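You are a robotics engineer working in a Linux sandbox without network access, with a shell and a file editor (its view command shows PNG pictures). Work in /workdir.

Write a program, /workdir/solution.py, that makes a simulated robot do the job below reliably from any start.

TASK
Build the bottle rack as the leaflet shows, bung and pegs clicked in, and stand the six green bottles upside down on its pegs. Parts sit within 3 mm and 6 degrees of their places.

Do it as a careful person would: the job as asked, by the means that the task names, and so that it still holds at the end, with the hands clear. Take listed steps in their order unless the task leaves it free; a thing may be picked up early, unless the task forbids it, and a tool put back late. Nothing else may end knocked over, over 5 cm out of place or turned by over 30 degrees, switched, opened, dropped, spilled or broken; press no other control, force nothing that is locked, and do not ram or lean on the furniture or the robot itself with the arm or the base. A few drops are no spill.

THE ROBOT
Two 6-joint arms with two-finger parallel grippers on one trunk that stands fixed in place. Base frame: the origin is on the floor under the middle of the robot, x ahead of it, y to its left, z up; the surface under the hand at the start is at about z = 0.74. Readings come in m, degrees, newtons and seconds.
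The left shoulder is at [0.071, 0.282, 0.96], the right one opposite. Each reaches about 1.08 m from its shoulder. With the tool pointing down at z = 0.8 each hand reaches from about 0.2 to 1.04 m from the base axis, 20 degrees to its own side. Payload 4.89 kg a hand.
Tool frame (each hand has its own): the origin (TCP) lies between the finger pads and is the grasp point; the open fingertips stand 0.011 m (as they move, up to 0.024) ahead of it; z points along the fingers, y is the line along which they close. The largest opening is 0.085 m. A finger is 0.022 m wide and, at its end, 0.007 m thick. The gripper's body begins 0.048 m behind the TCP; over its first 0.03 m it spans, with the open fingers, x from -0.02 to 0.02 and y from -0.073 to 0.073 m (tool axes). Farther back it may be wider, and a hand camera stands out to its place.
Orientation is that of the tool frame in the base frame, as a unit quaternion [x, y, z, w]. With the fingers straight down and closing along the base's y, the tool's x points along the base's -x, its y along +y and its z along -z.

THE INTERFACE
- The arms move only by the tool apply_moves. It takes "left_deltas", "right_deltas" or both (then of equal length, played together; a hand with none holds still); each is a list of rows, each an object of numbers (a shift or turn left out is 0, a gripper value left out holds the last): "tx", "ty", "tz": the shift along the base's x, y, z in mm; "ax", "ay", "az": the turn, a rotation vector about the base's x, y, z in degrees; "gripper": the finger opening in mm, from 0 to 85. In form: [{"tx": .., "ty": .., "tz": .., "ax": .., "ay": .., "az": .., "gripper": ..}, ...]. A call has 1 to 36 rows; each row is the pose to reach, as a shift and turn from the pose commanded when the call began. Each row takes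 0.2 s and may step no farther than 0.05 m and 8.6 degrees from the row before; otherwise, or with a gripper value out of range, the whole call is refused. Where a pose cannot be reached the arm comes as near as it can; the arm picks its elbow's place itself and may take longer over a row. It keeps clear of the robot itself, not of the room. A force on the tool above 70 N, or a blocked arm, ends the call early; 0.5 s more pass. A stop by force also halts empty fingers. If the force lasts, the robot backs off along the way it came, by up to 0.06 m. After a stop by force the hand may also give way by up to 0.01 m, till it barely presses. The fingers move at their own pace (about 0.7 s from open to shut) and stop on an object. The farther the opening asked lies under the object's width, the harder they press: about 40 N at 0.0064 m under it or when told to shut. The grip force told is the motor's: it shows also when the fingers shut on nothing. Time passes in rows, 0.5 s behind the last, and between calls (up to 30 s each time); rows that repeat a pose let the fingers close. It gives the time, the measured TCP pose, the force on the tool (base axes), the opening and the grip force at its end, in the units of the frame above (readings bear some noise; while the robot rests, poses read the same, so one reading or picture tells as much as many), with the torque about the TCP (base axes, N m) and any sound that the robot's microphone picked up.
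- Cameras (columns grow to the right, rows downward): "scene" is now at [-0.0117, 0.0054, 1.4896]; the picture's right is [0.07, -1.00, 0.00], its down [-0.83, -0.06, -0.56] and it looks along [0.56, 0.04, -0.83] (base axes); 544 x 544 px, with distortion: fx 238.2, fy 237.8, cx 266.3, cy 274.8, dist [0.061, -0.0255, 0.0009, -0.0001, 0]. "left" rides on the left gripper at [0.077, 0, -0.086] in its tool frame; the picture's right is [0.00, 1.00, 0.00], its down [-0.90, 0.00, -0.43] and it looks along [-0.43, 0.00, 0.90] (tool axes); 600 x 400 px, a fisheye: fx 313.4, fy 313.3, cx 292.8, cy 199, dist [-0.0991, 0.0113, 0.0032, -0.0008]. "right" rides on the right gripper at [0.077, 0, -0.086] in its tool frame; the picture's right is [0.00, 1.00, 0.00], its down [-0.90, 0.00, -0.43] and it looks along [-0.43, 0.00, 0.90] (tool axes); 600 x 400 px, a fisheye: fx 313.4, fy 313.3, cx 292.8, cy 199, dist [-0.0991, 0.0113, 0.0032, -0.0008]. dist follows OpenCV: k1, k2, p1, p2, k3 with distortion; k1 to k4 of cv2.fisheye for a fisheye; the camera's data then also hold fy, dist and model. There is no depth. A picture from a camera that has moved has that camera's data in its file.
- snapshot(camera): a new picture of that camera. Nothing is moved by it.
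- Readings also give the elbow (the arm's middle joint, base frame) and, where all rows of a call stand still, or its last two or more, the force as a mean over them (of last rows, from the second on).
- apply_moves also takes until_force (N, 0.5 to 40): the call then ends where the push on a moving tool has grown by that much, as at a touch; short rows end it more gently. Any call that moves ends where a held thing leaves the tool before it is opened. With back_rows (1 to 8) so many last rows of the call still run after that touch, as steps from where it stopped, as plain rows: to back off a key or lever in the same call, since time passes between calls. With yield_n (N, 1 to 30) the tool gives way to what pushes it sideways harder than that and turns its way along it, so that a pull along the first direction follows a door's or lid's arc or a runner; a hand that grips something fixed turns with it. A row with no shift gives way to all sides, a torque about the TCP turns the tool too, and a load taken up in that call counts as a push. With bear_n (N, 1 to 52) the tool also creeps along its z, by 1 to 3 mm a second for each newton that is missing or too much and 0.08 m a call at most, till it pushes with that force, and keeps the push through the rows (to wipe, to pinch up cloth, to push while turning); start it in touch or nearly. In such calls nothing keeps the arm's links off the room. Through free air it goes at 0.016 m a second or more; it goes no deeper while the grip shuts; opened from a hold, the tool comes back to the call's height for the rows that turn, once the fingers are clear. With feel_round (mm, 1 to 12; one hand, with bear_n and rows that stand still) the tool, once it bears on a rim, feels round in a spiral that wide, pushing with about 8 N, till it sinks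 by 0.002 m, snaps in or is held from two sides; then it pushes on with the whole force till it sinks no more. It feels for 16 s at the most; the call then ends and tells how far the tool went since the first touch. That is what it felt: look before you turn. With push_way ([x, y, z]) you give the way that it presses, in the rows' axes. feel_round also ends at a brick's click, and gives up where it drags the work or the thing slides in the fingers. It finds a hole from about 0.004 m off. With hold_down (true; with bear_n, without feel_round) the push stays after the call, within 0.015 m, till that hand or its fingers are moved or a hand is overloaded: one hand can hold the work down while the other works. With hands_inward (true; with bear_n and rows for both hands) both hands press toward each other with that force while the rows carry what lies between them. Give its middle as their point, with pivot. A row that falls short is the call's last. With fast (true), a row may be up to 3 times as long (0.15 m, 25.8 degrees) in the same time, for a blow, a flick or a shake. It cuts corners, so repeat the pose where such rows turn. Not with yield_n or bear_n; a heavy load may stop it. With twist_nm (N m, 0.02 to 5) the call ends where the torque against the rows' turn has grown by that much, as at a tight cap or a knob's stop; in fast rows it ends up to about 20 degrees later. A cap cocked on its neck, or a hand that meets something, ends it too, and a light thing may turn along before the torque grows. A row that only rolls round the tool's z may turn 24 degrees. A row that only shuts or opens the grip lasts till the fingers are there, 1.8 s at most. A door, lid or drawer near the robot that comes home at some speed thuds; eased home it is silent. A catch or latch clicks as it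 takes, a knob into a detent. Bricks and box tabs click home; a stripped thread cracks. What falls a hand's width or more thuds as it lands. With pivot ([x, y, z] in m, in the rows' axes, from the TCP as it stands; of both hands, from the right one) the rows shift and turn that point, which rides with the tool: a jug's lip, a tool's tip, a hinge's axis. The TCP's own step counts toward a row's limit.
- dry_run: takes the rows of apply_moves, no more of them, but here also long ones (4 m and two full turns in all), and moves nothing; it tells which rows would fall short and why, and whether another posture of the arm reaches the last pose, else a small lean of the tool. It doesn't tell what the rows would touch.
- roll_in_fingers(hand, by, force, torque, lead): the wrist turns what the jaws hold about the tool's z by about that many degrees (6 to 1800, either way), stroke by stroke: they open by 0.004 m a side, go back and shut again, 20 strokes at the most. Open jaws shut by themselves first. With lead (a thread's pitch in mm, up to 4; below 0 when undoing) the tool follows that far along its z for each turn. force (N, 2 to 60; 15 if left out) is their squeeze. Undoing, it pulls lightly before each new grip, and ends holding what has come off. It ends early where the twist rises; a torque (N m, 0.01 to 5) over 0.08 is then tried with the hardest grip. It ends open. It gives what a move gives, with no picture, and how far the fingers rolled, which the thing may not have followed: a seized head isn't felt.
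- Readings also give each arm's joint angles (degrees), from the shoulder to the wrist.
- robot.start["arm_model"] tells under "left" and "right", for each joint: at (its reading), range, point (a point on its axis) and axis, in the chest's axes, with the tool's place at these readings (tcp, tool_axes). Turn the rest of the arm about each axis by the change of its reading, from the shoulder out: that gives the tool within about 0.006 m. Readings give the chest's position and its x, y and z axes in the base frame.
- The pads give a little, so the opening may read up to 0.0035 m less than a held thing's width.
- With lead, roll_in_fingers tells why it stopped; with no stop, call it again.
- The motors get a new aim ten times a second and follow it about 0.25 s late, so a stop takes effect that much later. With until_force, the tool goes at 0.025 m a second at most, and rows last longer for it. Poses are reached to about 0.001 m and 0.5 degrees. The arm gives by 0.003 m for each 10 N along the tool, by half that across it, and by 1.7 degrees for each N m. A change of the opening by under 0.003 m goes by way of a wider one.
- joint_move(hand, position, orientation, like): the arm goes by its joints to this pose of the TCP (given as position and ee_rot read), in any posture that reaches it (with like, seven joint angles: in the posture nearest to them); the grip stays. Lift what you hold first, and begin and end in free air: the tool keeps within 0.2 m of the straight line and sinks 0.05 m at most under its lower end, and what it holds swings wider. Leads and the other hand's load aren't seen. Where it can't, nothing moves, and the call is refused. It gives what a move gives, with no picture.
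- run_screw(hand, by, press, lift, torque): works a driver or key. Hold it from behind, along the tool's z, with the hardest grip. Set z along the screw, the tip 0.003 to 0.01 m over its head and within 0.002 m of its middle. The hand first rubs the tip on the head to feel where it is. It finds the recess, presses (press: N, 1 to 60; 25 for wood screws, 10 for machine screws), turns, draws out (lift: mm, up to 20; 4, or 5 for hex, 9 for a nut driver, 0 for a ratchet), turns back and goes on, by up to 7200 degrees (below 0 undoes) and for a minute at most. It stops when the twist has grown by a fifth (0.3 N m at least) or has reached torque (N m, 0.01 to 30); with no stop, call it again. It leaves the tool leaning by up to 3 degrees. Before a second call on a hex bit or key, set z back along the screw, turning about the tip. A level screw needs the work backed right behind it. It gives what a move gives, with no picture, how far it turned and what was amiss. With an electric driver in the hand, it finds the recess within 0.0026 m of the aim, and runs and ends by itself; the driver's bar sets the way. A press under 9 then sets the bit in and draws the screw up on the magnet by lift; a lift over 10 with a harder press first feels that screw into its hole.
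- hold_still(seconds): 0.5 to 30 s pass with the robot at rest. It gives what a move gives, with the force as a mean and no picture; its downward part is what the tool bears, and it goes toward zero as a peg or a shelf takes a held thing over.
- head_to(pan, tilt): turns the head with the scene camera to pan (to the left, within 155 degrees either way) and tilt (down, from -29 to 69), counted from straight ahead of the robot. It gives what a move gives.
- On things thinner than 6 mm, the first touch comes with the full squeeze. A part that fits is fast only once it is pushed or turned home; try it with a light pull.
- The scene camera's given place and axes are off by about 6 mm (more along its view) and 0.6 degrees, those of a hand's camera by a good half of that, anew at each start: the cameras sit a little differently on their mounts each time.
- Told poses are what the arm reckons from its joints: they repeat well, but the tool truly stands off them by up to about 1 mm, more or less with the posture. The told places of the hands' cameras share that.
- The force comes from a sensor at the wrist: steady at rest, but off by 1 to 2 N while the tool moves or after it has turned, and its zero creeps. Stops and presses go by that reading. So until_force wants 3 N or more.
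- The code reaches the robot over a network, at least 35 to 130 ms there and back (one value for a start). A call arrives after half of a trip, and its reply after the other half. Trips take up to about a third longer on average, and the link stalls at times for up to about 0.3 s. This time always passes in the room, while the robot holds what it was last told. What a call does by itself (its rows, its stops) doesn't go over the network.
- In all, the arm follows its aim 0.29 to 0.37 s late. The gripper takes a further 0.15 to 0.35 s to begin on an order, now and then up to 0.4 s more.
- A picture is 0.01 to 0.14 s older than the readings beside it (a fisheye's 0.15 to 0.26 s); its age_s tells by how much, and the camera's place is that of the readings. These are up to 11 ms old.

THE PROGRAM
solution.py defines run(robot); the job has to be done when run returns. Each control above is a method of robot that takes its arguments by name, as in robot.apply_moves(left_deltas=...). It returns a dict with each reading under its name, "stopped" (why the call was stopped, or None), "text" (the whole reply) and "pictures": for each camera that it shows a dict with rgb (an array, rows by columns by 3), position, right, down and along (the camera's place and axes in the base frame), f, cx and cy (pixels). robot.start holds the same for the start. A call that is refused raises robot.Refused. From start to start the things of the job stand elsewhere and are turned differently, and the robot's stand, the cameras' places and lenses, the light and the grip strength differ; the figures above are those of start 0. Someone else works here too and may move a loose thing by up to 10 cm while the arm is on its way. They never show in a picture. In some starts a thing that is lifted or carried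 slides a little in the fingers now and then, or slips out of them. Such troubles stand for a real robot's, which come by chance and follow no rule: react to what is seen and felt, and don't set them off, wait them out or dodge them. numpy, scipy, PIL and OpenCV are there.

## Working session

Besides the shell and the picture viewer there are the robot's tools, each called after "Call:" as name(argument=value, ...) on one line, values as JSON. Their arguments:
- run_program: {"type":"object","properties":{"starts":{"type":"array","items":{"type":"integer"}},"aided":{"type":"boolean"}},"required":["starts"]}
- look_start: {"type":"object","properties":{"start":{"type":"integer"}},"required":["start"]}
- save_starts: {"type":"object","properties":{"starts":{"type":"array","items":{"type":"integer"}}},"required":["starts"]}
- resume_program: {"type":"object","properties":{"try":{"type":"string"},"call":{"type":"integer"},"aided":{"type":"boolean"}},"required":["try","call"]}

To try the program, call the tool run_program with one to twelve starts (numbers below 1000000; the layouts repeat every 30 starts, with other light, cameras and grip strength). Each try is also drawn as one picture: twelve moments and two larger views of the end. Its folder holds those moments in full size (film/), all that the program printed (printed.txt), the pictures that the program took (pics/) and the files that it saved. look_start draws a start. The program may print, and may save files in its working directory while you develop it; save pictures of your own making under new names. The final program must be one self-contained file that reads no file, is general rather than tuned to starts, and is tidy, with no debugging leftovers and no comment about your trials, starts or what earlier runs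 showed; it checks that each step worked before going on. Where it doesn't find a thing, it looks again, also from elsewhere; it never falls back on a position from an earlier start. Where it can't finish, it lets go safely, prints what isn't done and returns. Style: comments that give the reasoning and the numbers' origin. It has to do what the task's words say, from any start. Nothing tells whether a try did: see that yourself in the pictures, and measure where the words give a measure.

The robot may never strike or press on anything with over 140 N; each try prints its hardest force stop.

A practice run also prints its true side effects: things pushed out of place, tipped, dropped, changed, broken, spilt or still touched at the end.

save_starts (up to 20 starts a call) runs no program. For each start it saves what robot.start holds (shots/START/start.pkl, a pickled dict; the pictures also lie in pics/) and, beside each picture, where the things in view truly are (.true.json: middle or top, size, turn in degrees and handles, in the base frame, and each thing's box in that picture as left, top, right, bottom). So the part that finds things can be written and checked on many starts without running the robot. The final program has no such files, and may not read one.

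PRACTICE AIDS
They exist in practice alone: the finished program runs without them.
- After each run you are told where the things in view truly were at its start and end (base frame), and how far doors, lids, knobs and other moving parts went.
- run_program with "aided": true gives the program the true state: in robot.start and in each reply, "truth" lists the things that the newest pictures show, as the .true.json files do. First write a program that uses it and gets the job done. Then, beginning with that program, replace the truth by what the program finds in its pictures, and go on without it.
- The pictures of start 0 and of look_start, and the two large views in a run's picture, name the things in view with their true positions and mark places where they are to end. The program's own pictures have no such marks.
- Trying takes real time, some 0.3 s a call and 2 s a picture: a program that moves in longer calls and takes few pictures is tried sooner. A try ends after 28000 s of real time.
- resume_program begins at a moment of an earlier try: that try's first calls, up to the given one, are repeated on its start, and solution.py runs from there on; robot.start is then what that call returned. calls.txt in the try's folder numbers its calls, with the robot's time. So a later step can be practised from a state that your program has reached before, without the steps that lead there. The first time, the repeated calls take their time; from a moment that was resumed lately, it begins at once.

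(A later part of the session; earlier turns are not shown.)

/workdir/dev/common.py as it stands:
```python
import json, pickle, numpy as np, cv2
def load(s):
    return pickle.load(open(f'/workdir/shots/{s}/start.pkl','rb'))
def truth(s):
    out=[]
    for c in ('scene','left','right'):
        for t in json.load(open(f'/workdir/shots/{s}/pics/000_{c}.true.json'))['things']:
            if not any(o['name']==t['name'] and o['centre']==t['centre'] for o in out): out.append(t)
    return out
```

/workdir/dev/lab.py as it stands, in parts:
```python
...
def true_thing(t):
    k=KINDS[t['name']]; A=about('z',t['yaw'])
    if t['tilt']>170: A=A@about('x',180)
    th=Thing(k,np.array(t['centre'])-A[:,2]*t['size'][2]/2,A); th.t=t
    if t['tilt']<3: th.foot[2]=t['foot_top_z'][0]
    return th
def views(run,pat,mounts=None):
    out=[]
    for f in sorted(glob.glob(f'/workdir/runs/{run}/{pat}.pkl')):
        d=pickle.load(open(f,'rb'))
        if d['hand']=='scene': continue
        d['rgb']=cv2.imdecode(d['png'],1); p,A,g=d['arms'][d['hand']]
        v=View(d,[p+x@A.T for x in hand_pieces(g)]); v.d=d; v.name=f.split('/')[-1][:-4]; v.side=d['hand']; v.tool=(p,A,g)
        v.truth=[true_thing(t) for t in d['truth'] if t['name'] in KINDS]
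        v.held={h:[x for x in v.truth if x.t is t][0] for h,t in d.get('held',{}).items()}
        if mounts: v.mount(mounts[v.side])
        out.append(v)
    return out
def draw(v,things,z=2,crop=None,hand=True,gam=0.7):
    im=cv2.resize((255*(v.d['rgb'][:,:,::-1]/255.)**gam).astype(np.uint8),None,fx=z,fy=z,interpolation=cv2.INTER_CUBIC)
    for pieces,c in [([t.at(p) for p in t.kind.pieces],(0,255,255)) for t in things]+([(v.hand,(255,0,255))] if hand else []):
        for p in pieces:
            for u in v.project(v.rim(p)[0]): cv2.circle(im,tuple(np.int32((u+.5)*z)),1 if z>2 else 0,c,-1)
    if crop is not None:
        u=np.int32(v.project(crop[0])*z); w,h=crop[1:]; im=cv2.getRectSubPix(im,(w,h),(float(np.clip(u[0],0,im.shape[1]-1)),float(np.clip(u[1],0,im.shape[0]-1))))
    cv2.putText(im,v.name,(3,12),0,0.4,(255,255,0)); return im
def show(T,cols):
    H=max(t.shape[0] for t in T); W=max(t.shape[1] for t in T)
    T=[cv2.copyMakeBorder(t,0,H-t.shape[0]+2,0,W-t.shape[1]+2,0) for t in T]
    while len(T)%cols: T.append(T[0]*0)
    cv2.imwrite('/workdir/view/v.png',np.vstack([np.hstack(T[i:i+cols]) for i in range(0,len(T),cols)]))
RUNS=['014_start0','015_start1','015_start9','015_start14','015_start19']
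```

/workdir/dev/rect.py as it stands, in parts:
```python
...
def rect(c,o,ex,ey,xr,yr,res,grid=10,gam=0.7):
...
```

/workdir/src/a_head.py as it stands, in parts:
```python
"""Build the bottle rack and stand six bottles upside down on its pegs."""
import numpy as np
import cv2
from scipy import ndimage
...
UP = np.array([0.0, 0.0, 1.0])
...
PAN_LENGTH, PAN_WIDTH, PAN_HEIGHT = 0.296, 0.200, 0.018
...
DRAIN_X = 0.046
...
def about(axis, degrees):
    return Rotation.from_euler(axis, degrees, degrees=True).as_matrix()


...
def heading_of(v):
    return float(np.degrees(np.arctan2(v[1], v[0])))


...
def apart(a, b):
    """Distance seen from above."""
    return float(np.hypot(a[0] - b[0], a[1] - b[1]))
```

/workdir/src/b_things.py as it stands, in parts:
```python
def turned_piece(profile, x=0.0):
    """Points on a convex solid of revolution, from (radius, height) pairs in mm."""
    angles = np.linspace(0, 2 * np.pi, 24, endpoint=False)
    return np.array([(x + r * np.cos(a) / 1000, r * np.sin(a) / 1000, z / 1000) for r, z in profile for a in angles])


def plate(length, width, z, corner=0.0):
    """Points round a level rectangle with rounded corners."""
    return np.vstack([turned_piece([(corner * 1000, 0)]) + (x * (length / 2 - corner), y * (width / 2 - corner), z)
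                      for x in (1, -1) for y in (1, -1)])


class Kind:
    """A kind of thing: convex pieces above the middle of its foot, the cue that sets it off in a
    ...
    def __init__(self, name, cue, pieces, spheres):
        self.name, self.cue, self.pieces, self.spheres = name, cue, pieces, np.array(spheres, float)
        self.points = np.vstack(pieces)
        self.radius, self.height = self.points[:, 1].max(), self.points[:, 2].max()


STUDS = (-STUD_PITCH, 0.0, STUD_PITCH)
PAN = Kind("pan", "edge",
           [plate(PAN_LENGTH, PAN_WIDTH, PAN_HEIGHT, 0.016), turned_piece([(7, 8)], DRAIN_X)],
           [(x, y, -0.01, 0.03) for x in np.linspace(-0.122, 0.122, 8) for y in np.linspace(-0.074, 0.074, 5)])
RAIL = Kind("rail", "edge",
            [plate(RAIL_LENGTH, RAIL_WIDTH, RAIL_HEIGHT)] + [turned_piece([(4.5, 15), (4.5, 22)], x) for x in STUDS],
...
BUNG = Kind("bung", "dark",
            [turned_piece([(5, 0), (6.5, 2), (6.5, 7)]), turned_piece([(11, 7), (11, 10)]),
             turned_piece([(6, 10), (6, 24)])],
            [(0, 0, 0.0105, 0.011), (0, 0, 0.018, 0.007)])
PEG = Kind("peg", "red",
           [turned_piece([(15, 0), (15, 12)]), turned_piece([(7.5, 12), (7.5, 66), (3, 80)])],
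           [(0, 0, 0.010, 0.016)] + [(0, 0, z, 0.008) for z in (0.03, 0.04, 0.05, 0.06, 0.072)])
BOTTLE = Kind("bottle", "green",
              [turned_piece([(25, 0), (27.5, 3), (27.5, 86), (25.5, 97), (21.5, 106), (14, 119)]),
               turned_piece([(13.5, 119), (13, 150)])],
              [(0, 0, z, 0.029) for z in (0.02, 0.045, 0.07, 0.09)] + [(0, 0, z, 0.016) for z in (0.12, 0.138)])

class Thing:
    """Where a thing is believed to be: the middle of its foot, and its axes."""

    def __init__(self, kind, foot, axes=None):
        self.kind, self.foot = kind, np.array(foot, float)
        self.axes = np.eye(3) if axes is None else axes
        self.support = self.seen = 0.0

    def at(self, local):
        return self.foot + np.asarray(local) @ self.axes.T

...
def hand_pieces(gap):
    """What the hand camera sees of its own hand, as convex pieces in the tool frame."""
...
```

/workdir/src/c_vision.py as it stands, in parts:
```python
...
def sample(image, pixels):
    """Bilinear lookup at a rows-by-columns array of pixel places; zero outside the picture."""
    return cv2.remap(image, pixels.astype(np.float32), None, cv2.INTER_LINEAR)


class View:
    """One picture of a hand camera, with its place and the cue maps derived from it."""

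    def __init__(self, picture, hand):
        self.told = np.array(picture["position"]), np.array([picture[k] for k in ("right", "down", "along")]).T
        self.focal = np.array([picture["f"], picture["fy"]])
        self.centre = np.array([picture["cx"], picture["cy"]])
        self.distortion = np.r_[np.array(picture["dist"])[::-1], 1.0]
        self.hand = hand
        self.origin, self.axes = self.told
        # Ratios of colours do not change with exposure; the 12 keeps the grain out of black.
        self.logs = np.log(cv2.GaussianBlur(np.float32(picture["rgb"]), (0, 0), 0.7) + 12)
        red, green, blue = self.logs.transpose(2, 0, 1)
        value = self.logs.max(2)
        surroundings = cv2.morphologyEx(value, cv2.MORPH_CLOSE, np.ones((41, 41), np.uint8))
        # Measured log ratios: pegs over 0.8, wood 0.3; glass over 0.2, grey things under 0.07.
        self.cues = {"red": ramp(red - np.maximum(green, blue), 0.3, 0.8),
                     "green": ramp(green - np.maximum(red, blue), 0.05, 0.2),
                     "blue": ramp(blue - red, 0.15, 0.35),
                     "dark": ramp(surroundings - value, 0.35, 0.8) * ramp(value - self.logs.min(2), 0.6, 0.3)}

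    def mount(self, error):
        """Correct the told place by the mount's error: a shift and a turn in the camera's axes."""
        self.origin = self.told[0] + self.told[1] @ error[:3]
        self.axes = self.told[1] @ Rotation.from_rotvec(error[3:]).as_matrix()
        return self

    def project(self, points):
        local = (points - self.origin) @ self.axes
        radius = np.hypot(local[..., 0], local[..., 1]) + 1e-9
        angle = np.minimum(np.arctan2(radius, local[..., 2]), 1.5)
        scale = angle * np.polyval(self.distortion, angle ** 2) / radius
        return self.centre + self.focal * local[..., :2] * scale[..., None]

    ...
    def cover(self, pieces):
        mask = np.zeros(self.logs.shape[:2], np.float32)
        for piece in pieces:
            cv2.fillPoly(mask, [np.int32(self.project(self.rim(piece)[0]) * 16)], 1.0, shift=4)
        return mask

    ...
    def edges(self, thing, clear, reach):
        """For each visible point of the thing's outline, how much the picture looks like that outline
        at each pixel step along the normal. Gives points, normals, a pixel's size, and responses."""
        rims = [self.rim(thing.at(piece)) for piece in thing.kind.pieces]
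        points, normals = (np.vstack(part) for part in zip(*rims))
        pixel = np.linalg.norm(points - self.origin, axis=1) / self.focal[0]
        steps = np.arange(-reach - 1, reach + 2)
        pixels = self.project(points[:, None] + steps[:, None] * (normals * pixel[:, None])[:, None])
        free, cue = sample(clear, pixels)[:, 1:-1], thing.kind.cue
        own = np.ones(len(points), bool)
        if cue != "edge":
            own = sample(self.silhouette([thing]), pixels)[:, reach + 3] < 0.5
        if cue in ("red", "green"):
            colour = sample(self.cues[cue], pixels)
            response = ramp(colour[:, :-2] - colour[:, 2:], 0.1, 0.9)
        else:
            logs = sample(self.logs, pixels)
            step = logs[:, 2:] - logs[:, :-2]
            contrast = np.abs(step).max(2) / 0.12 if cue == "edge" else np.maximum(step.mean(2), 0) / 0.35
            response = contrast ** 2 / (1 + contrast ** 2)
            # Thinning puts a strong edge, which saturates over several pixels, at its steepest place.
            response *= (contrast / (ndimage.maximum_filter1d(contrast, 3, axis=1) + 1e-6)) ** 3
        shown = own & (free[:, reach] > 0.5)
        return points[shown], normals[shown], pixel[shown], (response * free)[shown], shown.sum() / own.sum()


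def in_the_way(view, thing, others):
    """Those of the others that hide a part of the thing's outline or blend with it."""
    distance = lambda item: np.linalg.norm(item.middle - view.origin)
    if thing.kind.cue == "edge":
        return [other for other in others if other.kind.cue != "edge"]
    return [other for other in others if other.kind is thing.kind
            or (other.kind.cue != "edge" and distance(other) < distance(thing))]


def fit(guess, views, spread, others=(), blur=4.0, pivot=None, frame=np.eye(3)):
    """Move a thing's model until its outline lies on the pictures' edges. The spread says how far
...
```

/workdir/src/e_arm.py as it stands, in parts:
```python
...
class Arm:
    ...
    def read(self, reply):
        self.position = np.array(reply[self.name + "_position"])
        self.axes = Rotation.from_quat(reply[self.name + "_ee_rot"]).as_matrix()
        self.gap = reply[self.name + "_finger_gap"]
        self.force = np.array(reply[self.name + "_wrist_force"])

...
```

View /workdir/view/v.png

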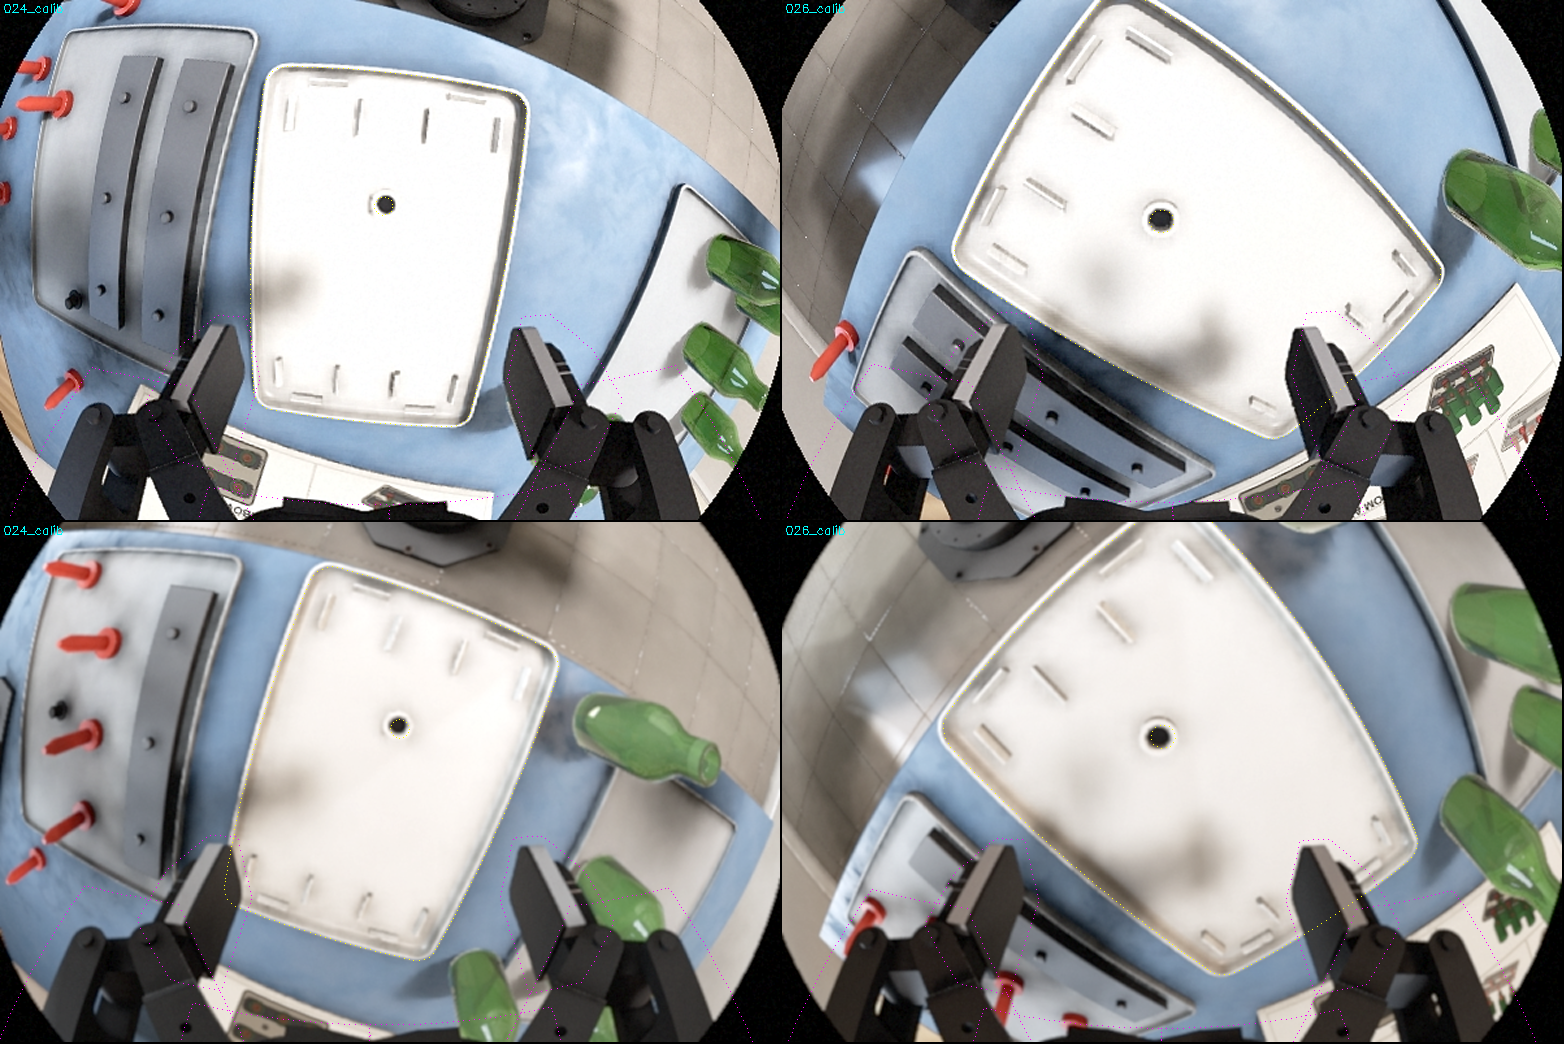

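```bash
cd /workdir && python3 - <<'E'
s=open('src/b_things.py').read()
s=s.replace('''PAN = Kind("pan", "edge",
           [plate(PAN_LENGTH, PAN_WIDTH, PAN_HEIGHT, 0.016), turned_piece([(7, 8)], DRAIN_X)],
''','''PAN = Kind("pan", "light", [plate(PAN_LENGTH, PAN_WIDTH, PAN_HEIGHT - 0.001, 0.016)],
''')
s=s.replace('''RAIL = Kind(''','''DRAIN = Kind("drain", "dark", [turned_piece([(7, 0)])], [(0, 0, 0, 0.007)])
RAIL = Kind(''')
open('src/b_things.py','w').write(s)
s=open('src/c_vision.py').read()
s=s.replace('''            contrast = np.abs(step).max(2) / 0.12 if cue == "edge" else np.maximum(step.mean(2), 0) / 0.35
''','''            contrast = {"edge": np.abs(step).max(2) / 0.12, "dark": np.maximum(step.mean(2), 0) / 0.35,
                        "light": np.maximum(-step[..., 0], 0) / 0.2}[cue]
''')
s=s.replace('''        if cue != "edge":
            own''','''        if thing.kind not in FLAT:
            own''')
s=s.replace('''    if thing.kind.cue == "edge":
        return [other for other in others if other.kind.cue != "edge"]
    return [other for other in others if other.kind is thing.kind
            or (other.kind.cue != "edge" and distance(other) < distance(thing))]''','''    return [other for other in others if other.kind not in FLAT
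            and (thing.kind in FLAT or other.kind is thing.kind or distance(other) < distance(thing))]''')
open('src/c_vision.py','w').write(s)
s=open('src/b_things.py').read()
s=s.replace('''

class Thing:''','''FLAT = (PAN, DRAIN, RAIL)


class Thing:''')
open('src/b_things.py','w').write(s)
E
cat > /tmp/t.py <<'E'
exec(open('dev/lab.py').read())
from scipy.optimize import least_squares
T=[]; M={}
for run in RUNS:
  M[run]={}
  V=views(run,'*survey')+views(run,'*calib')
  for side in('left','right'):
    S=[]
    for v in V:
        if v.side!=side: continue
        pan=[t for t in v.truth if t.kind is PAN][0]; B=[t for t in v.truth if t.kind is BOTTLE]
        f=fit(pan,[v],[5,5,4,.5,.5,1],B,blur=6)
        d=fit(Thing(DRAIN,f.at([DRAIN_X,0,0.008])),[v],[3,3,0,0,0,0],B,blur=3)
        if d.support>0.8 and d.seen>0.95: S.append((v,v.project(d.foot)))
        if run=='015_start9' and d.seen>0.5: T.append(draw(v,[d],6,(d.foot,240,240),False))
    p0=pan.at([DRAIN_X,0,0.008])
    def res(x,sz):
        r=[(v.mount(x[:6]).project(p0+x[6:])-u)/np.hypot(0.3,0.0003*313/np.linalg.norm(p0-v.origin)) for v,u in S]
        return np.r_[np.ravel(r),x[:3]/0.003,x[3:6]/0.005,x[8]/sz]
    for sz in (0.01,0.0004):
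        r=least_squares(res,np.zeros(9),args=(sz,),x_scale=0.001)
        print(run,side,len(S),r.x[:3]*1000,np.degrees(r.x[3:6]),'drain',r.x[6:]*1000,'rms',np.sqrt((r.fun[:-7]**2).mean()).round(2)) if sz<0.001 else print('z',(r.x[8]*1000).round(1),end=' ')
    M[run][side]=r.x[:6]
pickle.dump(M,open('/tmp/mounts.pkl','wb'))
show(T,6)
E
python3 /tmp/t.py
```

```text
z 2.7 014_start0 left 6 [ 0.62 -4.17  0.83] [-0.13  0.16  0.07] drain [ 0.3  -0.79  0.07] rms 0.3
z 3.4 014_start0 right 6 [ 0.65 -0.67 -0.31] [-0.28  0.15  0.14] drain [2.18 0.05 0.1 ] rms 0.72
z -0.4 015_start1 left 6 [ 1.75  0.19 -3.58] [-0.06 -0.2   0.03] drain [-1.03 -0.37 -0.01] rms 0.5
z 0.9 015_start1 right 5 [ 3.46 -1.9  -1.1 ] [-0.23 -0.27 -0.3 ] drain [-0.36 -0.93  0.03] rms 0.4
z -5.8 015_start9 left 3 [ 1.58  0.84 -3.24] [-0.11 -0.29 -0.3 ] drain [ 0.94  1.03 -0.06] rms 0.21
z 1.0 015_start9 right 5 [ 2.48 -0.07 -0.64] [ 0.2  -0.   -0.13] drain [0.58 2.06 0.02] rms 0.4
z -2.1 015_start14 left 6 [-3.27 -0.4  -5.68] [-0.22  0.54 -0.02] drain [-0.03 -1.2  -0.06] rms 0.5
z 0.6 015_start14 right 2 [-2.22 -0.05 -0.22] [-0.03 -0.1   0.01] drain [-0.15 -2.09  0.  ] rms 0.07
z 2.1 015_start19 left 6 [ 3.97 -2.68  0.42] [-0.05  0.26 -0.07] drain [-0.41  0.23  0.07] rms 0.31
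z -0.3 015_start19 right 2 [2.07 0.25 0.05] [-0.01  0.08  0.01] drain [-1.67  0.96 -0.  ] rms 0.04
```

View /workdir/view/v.png

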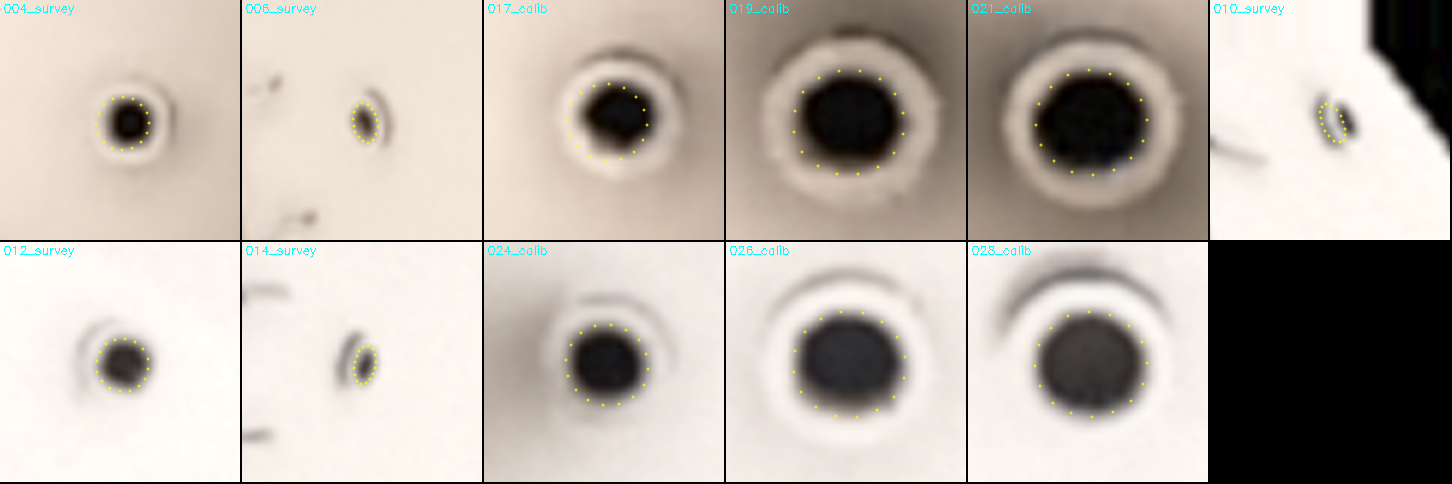

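```bash
cd /workdir && python3 - <<'E'
s=open('src/b_things.py').read()
s=s.replace('''FLAT = (PAN, DRAIN, RAIL)''','''PADS = Kind("finger pads", "edge",
            [np.vstack([plate(0.022, 0.007, z) for z in (0.011, -0.0265)]) + (0, y, 0) for y in (0.046, -0.046)], [])
FLAT = (PAN, DRAIN, RAIL)''')
open('src/b_things.py','w').write(s)
s=open('src/c_vision.py').read()
s=s.replace('''    def __init__(self, picture, hand):
        self.told = np.array(picture["position"]), np.array([picture[k] for k in ("right", "down", "along")]).T
''','''    def __init__(self, picture, tcp, tool_axes, gap):
        self.tool = tcp, tool_axes
        self.told = (tool_axes.T @ (picture["position"] - tcp),
                     tool_axes.T @ np.array([picture[k] for k in ("right", "down", "along")]).T)
''')
s=s.replace('''        self.hand = hand
        self.origin, self.axes = self.told
''','''        self.hand = [tcp + piece @ tool_axes.T for piece in hand_pieces(gap)]
        self.mount(Thing(PADS, np.zeros(3)))
''')
s=s.replace('''        self.logs = np.log(cv2.GaussianBlur(np.float32(picture["rgb"]), (0, 0), 0.7) + 12)
        red, green, blue = self.logs.transpose(2, 0, 1)
        value = self.logs.max(2)''','''        self.image = cv2.GaussianBlur(np.float32(picture["rgb"]), (0, 0), 0.7) + 12
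        logs = np.log(self.image)
        red, green, blue = logs.transpose(2, 0, 1)
        value = logs.max(2)''')
s=s.replace('value - self.logs.min(2)','value - logs.min(2)').replace('self.logs.shape','self.image.shape')
s=s.replace('''            logs = sample(self.logs, pixels)
            step = logs[:, 2:] - logs[:, :-2]
''','''            colour = sample(self.image, pixels)
            step = (colour[:, 2:] - colour[:, :-2]) / (colour.mean((1, 2), keepdims=True) + 1)
''')
i=s.index('    def mount'); j=s.index('    def project')
s=s[:i]+'''    def mount(self, pads):
        """Place the camera so that the pads, which seem to stand as given in the tool frame, stand true."""
        (tcp, tool_axes), (origin, axes) = self.tool, self.told
        self.origin = tcp + tool_axes @ pads.axes.T @ (origin - pads.foot)
        self.axes = tool_axes @ pads.axes.T @ axes

'''+s[j:]
s+='''

def seeming_pads(views):
    """Where one hand's open pads seem to be in the tool frame. The camera sits some 3 mm off its told
    place, while the pads' true place is known, so this is the camera's calibration."""
    views = [copy.copy(view) for view in views]
    for view in views:
        (view.origin, view.axes), view.hand = view.told, []
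    fits = [fit(Thing(PADS, (x, y, 0)), views, (3, 3, 3, 0.2, 0.2, 0.2), blur=6)
            for x in (-0.003, 0.003) for y in (-0.003, 0, 0.003)]
    return max(fits, key=lambda pads: pads.support)
'''
open('src/c_vision.py','w').write(s)
s=open('src/a_head.py').read()
s=s.replace('import numpy as np\n','import copy\n\nimport numpy as np\n',1)
open('src/a_head.py','w').write(s)
s=open('dev/lab.py').read()
s=s.replace("v=View(d,[p+x@A.T for x in hand_pieces(g)])","v=View(d,p,A,g)").replace("; v.tool=(p,A,g)","; v.gap=g")
open('dev/lab.py','w').write(s)
E
cat > /tmp/t.py <<'E'
exec(open('dev/lab.py').read())
T=[]; M={}
for run in RUNS:
  M[run]={}
  V=views(run,'*survey'); C=views(run,'*calib')
  for side in('left','right'):
    S=[v for v in V if v.side==side]; t0=time.time()
    p=seeming_pads(S); q=seeming_pads([v for v in C if v.side==side])
    print(run,side,p.foot*1000,Rotation.from_matrix(p.axes).as_rotvec(degrees=True),round(p.support,2),'|',q.foot*1000,round(q.support,2),'cam',-S[0].told[1].T@p.foot*1000,round(time.time()-t0,1))
    M[run][side]=p
    if side=='right' and len(T)<4: v=S[1]; v.mount(p); T.append(draw(v,[Thing(PADS,*v.tool)],2.1,(v.tool[0],760,300),True))
pickle.dump({r:{s:(p.foot,p.axes) for s,p in m.items()} for r,m in M.items()},open('/tmp/mounts.pkl','wb'))
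show(T,2)
E
python3 /tmp/t.py
```

```text
014_start0 left [-2.97 -1.11 -1.62] [ 0.07  0.   -0.06] 0.83 | [-2.79 -0.99 -1.42] 0.76 cam [ 1.11 -3.38  0.19] 0.7
014_start0 right [-1.47 -1.61  1.95] [0.1  0.03 0.02] 0.8 | [-1.08 -1.71  1.95] 0.62 cam [ 1.61 -0.49 -2.39] 0.8
015_start1 left [-2.42 -0.28  6.82] [ 0.12 -0.12 -0.09] 0.73 | [-2.43  0.01  6.49] 0.63 cam [ 0.3   0.75 -7.19] 0.5
015_start1 right [-0.55 -4.31  0.71] [-0.34  0.02  0.13] 0.81 | [-0.78 -3.89  1.02] 0.67 cam [ 4.31 -0.19 -0.87] 0.7
015_start9 left [-1.05 -0.11  5.27] [-0.24 -0.03  0.1 ] 0.74 | [-0.41 -0.01  6.53] 0.68 cam [ 0.11  1.32 -5.2 ] 0.6
015_start9 right [-1.46 -1.22  3.14] [ 0.01  0.03 -0.05] 0.8 | [-0.89 -1.4   3.05] 0.56 cam [ 1.22  0.04 -3.46] 0.7
015_start14 left [-2.36  1.82  7.15] [ 0.23 -0.02 -0.21] 0.76 | [-2.28  1.92  6.46] 0.7 cam [-1.84  0.95 -7.46] 0.6
015_start14 right [ 2.32  0.77 -4.15] [-0.09  0.    0.11] 0.85 | [ 2.46  1.29 -3.86] 0.68 cam [-0.76  0.31  4.75] 0.6
015_start19 left [-0.51 -3.89 -2.44] [ 0.04 -0.02  0.02] 0.81 | [-0.51 -4.06 -2.49] 0.76 cam [ 3.89 -1.51  1.99] 0.4
015_start19 right [ 3.38 -0.55 -2.62] [ 0.11  0.01 -0.03] 0.85 | [ 1.92 -0.49 -2.88] 0.67 cam [0.55 1.93 3.82] 0.5
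```

View /workdir/view/v.png

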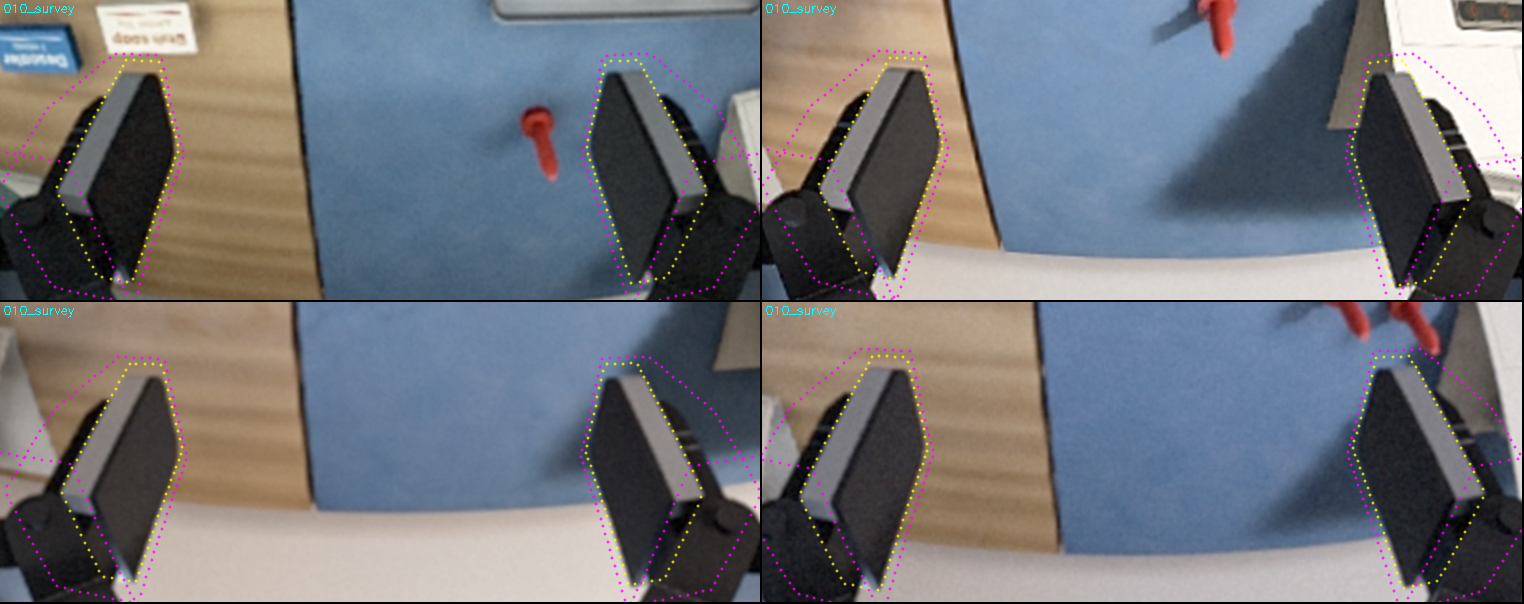

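```bash
cd /workdir && cat >> dev/lab.py <<'E'
def start_views(s):
    import common
    st=common.load(s); out=[]
    for h in('left','right'):
        d=st['pictures'][h]; v=View(d,np.array(st[h+'_position']),Rotation.from_quat(st[h+'_ee_rot']).as_matrix(),st[h+'_finger_gap'])
        v.d=d; v.name=f'{s} {h}'; v.side=h; v.truth=[true_thing(t) for t in common.truth(s)]; v.gap=st[h+'_finger_gap']; out.append(v)
    return out
def mounts(run): return {s:Thing(PADS,*p) for s,p in pickle.load(open('/tmp/mounts.pkl','rb'))[run].items()}
E
sed -i 's/(view.origin, view.axes), view.hand = view.told, \[\]/(view.origin, view.axes), view.hand = view.told, hand_pieces(0.085)[2:]/' src/c_vision.py
cat > /tmp/t.py <<'E'
exec(open('dev/lab.py').read())
from rect import rect
class C:
    def __init__(s,v): s.rgb=v.d['rgb']; s.v=v
    def px(s,P): return s.v.project(s.v.tool[0]+P@s.v.tool[1].T)
V=[v for s in range(30) for v in start_views(s)]
P=[seeming_pads([v]) for v in V]; F=np.array([p.foot for p in P]); m=np.median(F,0); print(m*1000,F.mean(0)*1000,F.std(0)*1000,set(v.gap for v in V))
print(np.array([v.told[0] for v in V]).std(0), V[0].told[0]*1000)
T=[]
for y in (0.04265,-0.04265):
    acc=0
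    for v,p in zip(V,P):
        v.mount(Thing(PADS,p.foot-F.mean(0),p.axes)); acc=acc+rect(C(v),[0,y,0],[1,0,0],[0,0,1],(-20,30),(-32,25),0.1,5).astype(float)
    T.append(np.uint8(acc/len(V)))
acc=0
for v in V: acc=acc+rect(C(v),[0.011,0,0],[0,1,0],[0,0,1],(30,70),(-32,25),0.1,5).astype(float)
T.append(np.uint8(acc/len(V)))
show(T,3)
E
python3 /tmp/t.py
```

```text
[-0.13 -0.59 -0.42] [-0.01 -0.46  0.07] [2.14 2.11 3.44] {0.0853, 0.085, 0.0851, 0.0852}
[0. 0. 0.] [ 76.6  -0.2 -86.4]
```

View /workdir/view/v.png

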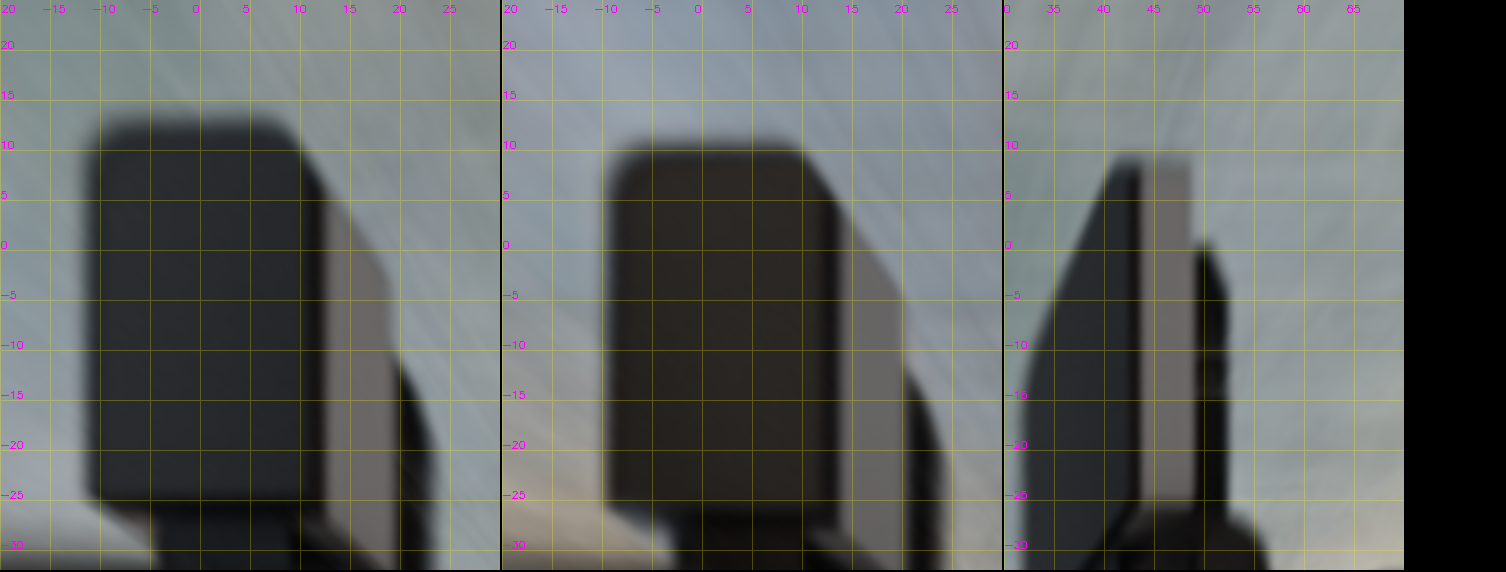

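```bash
cd /workdir && python3 - <<'E'
s=open('src/b_things.py').read()
i=s.index('PADS = '); j=s.index('FLAT = ')
s=s[:i]+'''PADS = Kind("finger pads", "edge",
            [np.vstack([plate(0.022, 0.0375, side * y, 0.004)[:, [0, 2, 1]] for y in (0.0425, 0.0493)])
             + UP * (0.011 - 0.0375 / 2) for side in (1, -1)], [])
'''+s[j:]
open('src/b_things.py','w').write(s)
E
cat > /tmp/t.py <<'E'
exec(open('dev/lab.py').read())
V=[v for s in range(30) for v in start_views(s)]
P=[seeming_pads([v]) for v in V]; F=np.array([p.foot for p in P]); print(np.median(F,0)*1000,F.mean(0)*1000,F.std(0)*1000,min(p.support for p in P)); del V
M={}
for run in RUNS:
  V=views(run,'*survey'); C=views(run,'*calib'); M[run]={}
  for side in('left','right'):
    p=M[run][side]=seeming_pads([v for v in V if v.side==side]); q=seeming_pads([v for v in C if v.side==side]); print(run,side,p.foot*1000,(q.foot-p.foot)*1000,round(p.support,2))
pickle.dump({r:{s:(p.foot,p.axes) for s,p in m.items()} for r,m in M.items()},open('/tmp/mounts.pkl','wb'))
E
python3 /tmp/t.py; cat > /tmp/t2.py <<'E'
exec(open('dev/lab.py').read())
np.set_printoptions(precision=1)
T=[]
for tag,K,sp in(('bung',BUNG,[4,4,1,0,0,0]),('rail',RAIL,[3,3,1,0,0,1]),('peg',PEG,[4,4,1,0,0,0]),('bottle',BOTTLE,[4,4,1,0,0,0])):
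  for run in RUNS:
    E=[]
    for v in views(run,f'*{tag}_hover',mounts(run)):
        t=min((t for t in v.truth if t.kind is K),key=lambda t:apart(t.foot,v.tool[0]))
        if t.t['tilt']>3: continue
        f=fit(Thing(K,t.foot+np.r_[np.random.randn(2)*.001,0],t.axes),[v],sp,[o for o in v.truth if o is not t])
        A=about('z',heading_of(-v.tool[1][:,0]))
        E.append(np.r_[A.T@(f.foot-t.foot)*1000,f.support*100,f.seen*100])
    E=np.array(E); print(tag,run,len(E),E.mean(0),E.std(0)[:3],E.min(0)[3:]); T.append(draw(v,[f],{BUNG:4,RAIL:.7}.get(K,1.2),(f.middle,280,290),False))
show(T,5)
E
python3 /tmp/t2.py
```

```text
[ 0.03 -0.58 -0.32] [ 0.2  -0.46  0.33] [2.11 2.1  3.56] 0.8869565217391304
014_start0 left [-2.76 -1.11 -2.89] [0.13 0.11 0.16] 1.0
014_start0 right [-1.29 -1.69  0.88] [ 0.54 -0.14 -0.26] 0.99
015_start1 left [-2.16 -0.34  8.47] [-0.18  0.12  0.38] 0.9
015_start1 right [-0.39 -4.28 -0.3 ] [-0.13  0.52  0.52] 0.96
015_start9 left [-0.94 -0.06  4.1 ] [0.58 0.09 0.4 ] 0.96
015_start9 right [-1.35 -1.13  1.32] [ 0.53 -0.34 -0.95] 0.99
015_start14 left [-2.2   1.9   5.79] [ 0.02  0.09 -0.05] 0.91
015_start14 right [ 2.49  0.67 -5.23] [-0.12  0.47  0.15] 0.98
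015_start19 left [-0.38 -3.9  -3.41] [ 0.03 -0.23  0.05] 0.98
015_start19 right [ 3.57 -0.54 -3.91] [-1.24  0.09  0.42] 0.99
bung 014_start0 1 [  0.4   0.2  -0.   97.1 100. ] [0. 0. 0.] [ 97.1 100. ]
bung 015_start1 1 [ -0.9   0.7   0.1  97.1 100. ] [0. 0. 0.] [ 97.1 100. ]
bung 015_start9 1 [ -1.3  -0.2  -0.1  71.4 100. ] [0. 0. 0.] [ 71.4 100. ]
bung 015_start14 1 [ -0.9  -0.1  -0.1  97.3 100. ] [0. 0. 0.] [ 97.3 100. ]
bung 015_start19 1 [  1.4   0.8  -0.2  97.2 100. ] [0. 0. 0.] [ 97.2 100. ]
rail 014_start0 2 [ 1.9 -1.1  4.4 63.2 86.5] [1.  0.6 1. ] [60.8 85.9]
rail 015_start1 2 [ 0.5  0.9 -2.6 90.  87.1] [0.  0.  0.1] [82.2 87. ]
rail 015_start9 2 [ 0.9 -0.5  1.3 77.  86.8] [0.3 1.3 4.2] [57.4 86.5]
rail 015_start14 3 [-0.1  0.2  1.7 76.4 85.6] [1.  0.2 3.2] [51.1 85.4]
rail 015_start19 2 [-0.2 -1.2  1.3 82.  85.3] [0.  0.7 3.6] [70.4 85.3]
peg 014_start0 3 [  2.3   0.1  -1.2 100.   97.3] [0.2 0.2 0.3] [100.   91.9]
peg 015_start1 6 [ 1.1  0.5 -1.1 81.2 97.9] [0.5 0.2 0.2] [75.4 87.1]
peg 015_start9 6 [  2.1   0.4  -1.8  82.4 100. ] [0.5 0.3 0.3] [ 67.1 100. ]
peg 015_start14 6 [  0.9  -0.   -1.9  92.4 100. ] [0.5 0.3 0.5] [ 81.9 100. ]
peg 015_start19 6 [  1.    0.4  -1.3 100.  100. ] [0.1 0.3 0.4] [100. 100.]
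bottle 014_start0 6 [ 2.5 -0.2 -2.1 58.6 87.3] [0.4 0.4 0.7] [52.8 67.5]
bottle 015_start1 6 [ 1.2 -0.4 -3.  42.8 95.5] [0.3 0.3 0.6] [38.3 73.3]
bottle 015_start9 7 [-0.6 -0.2 -2.4 30.7 92.4] [3.1 0.6 1.2] [20.7 73.9]
bottle 015_start14 6 [ 2.2 -0.1 -2.8 47.4 92. ] [0.3 0.5 0.4] [44.8 72.6]
bottle 015_start19 6 [ 3.2 -0.2 -2.6 49.9 94.9] [0.4 0.3 0.5] [44.3 75.8]
```

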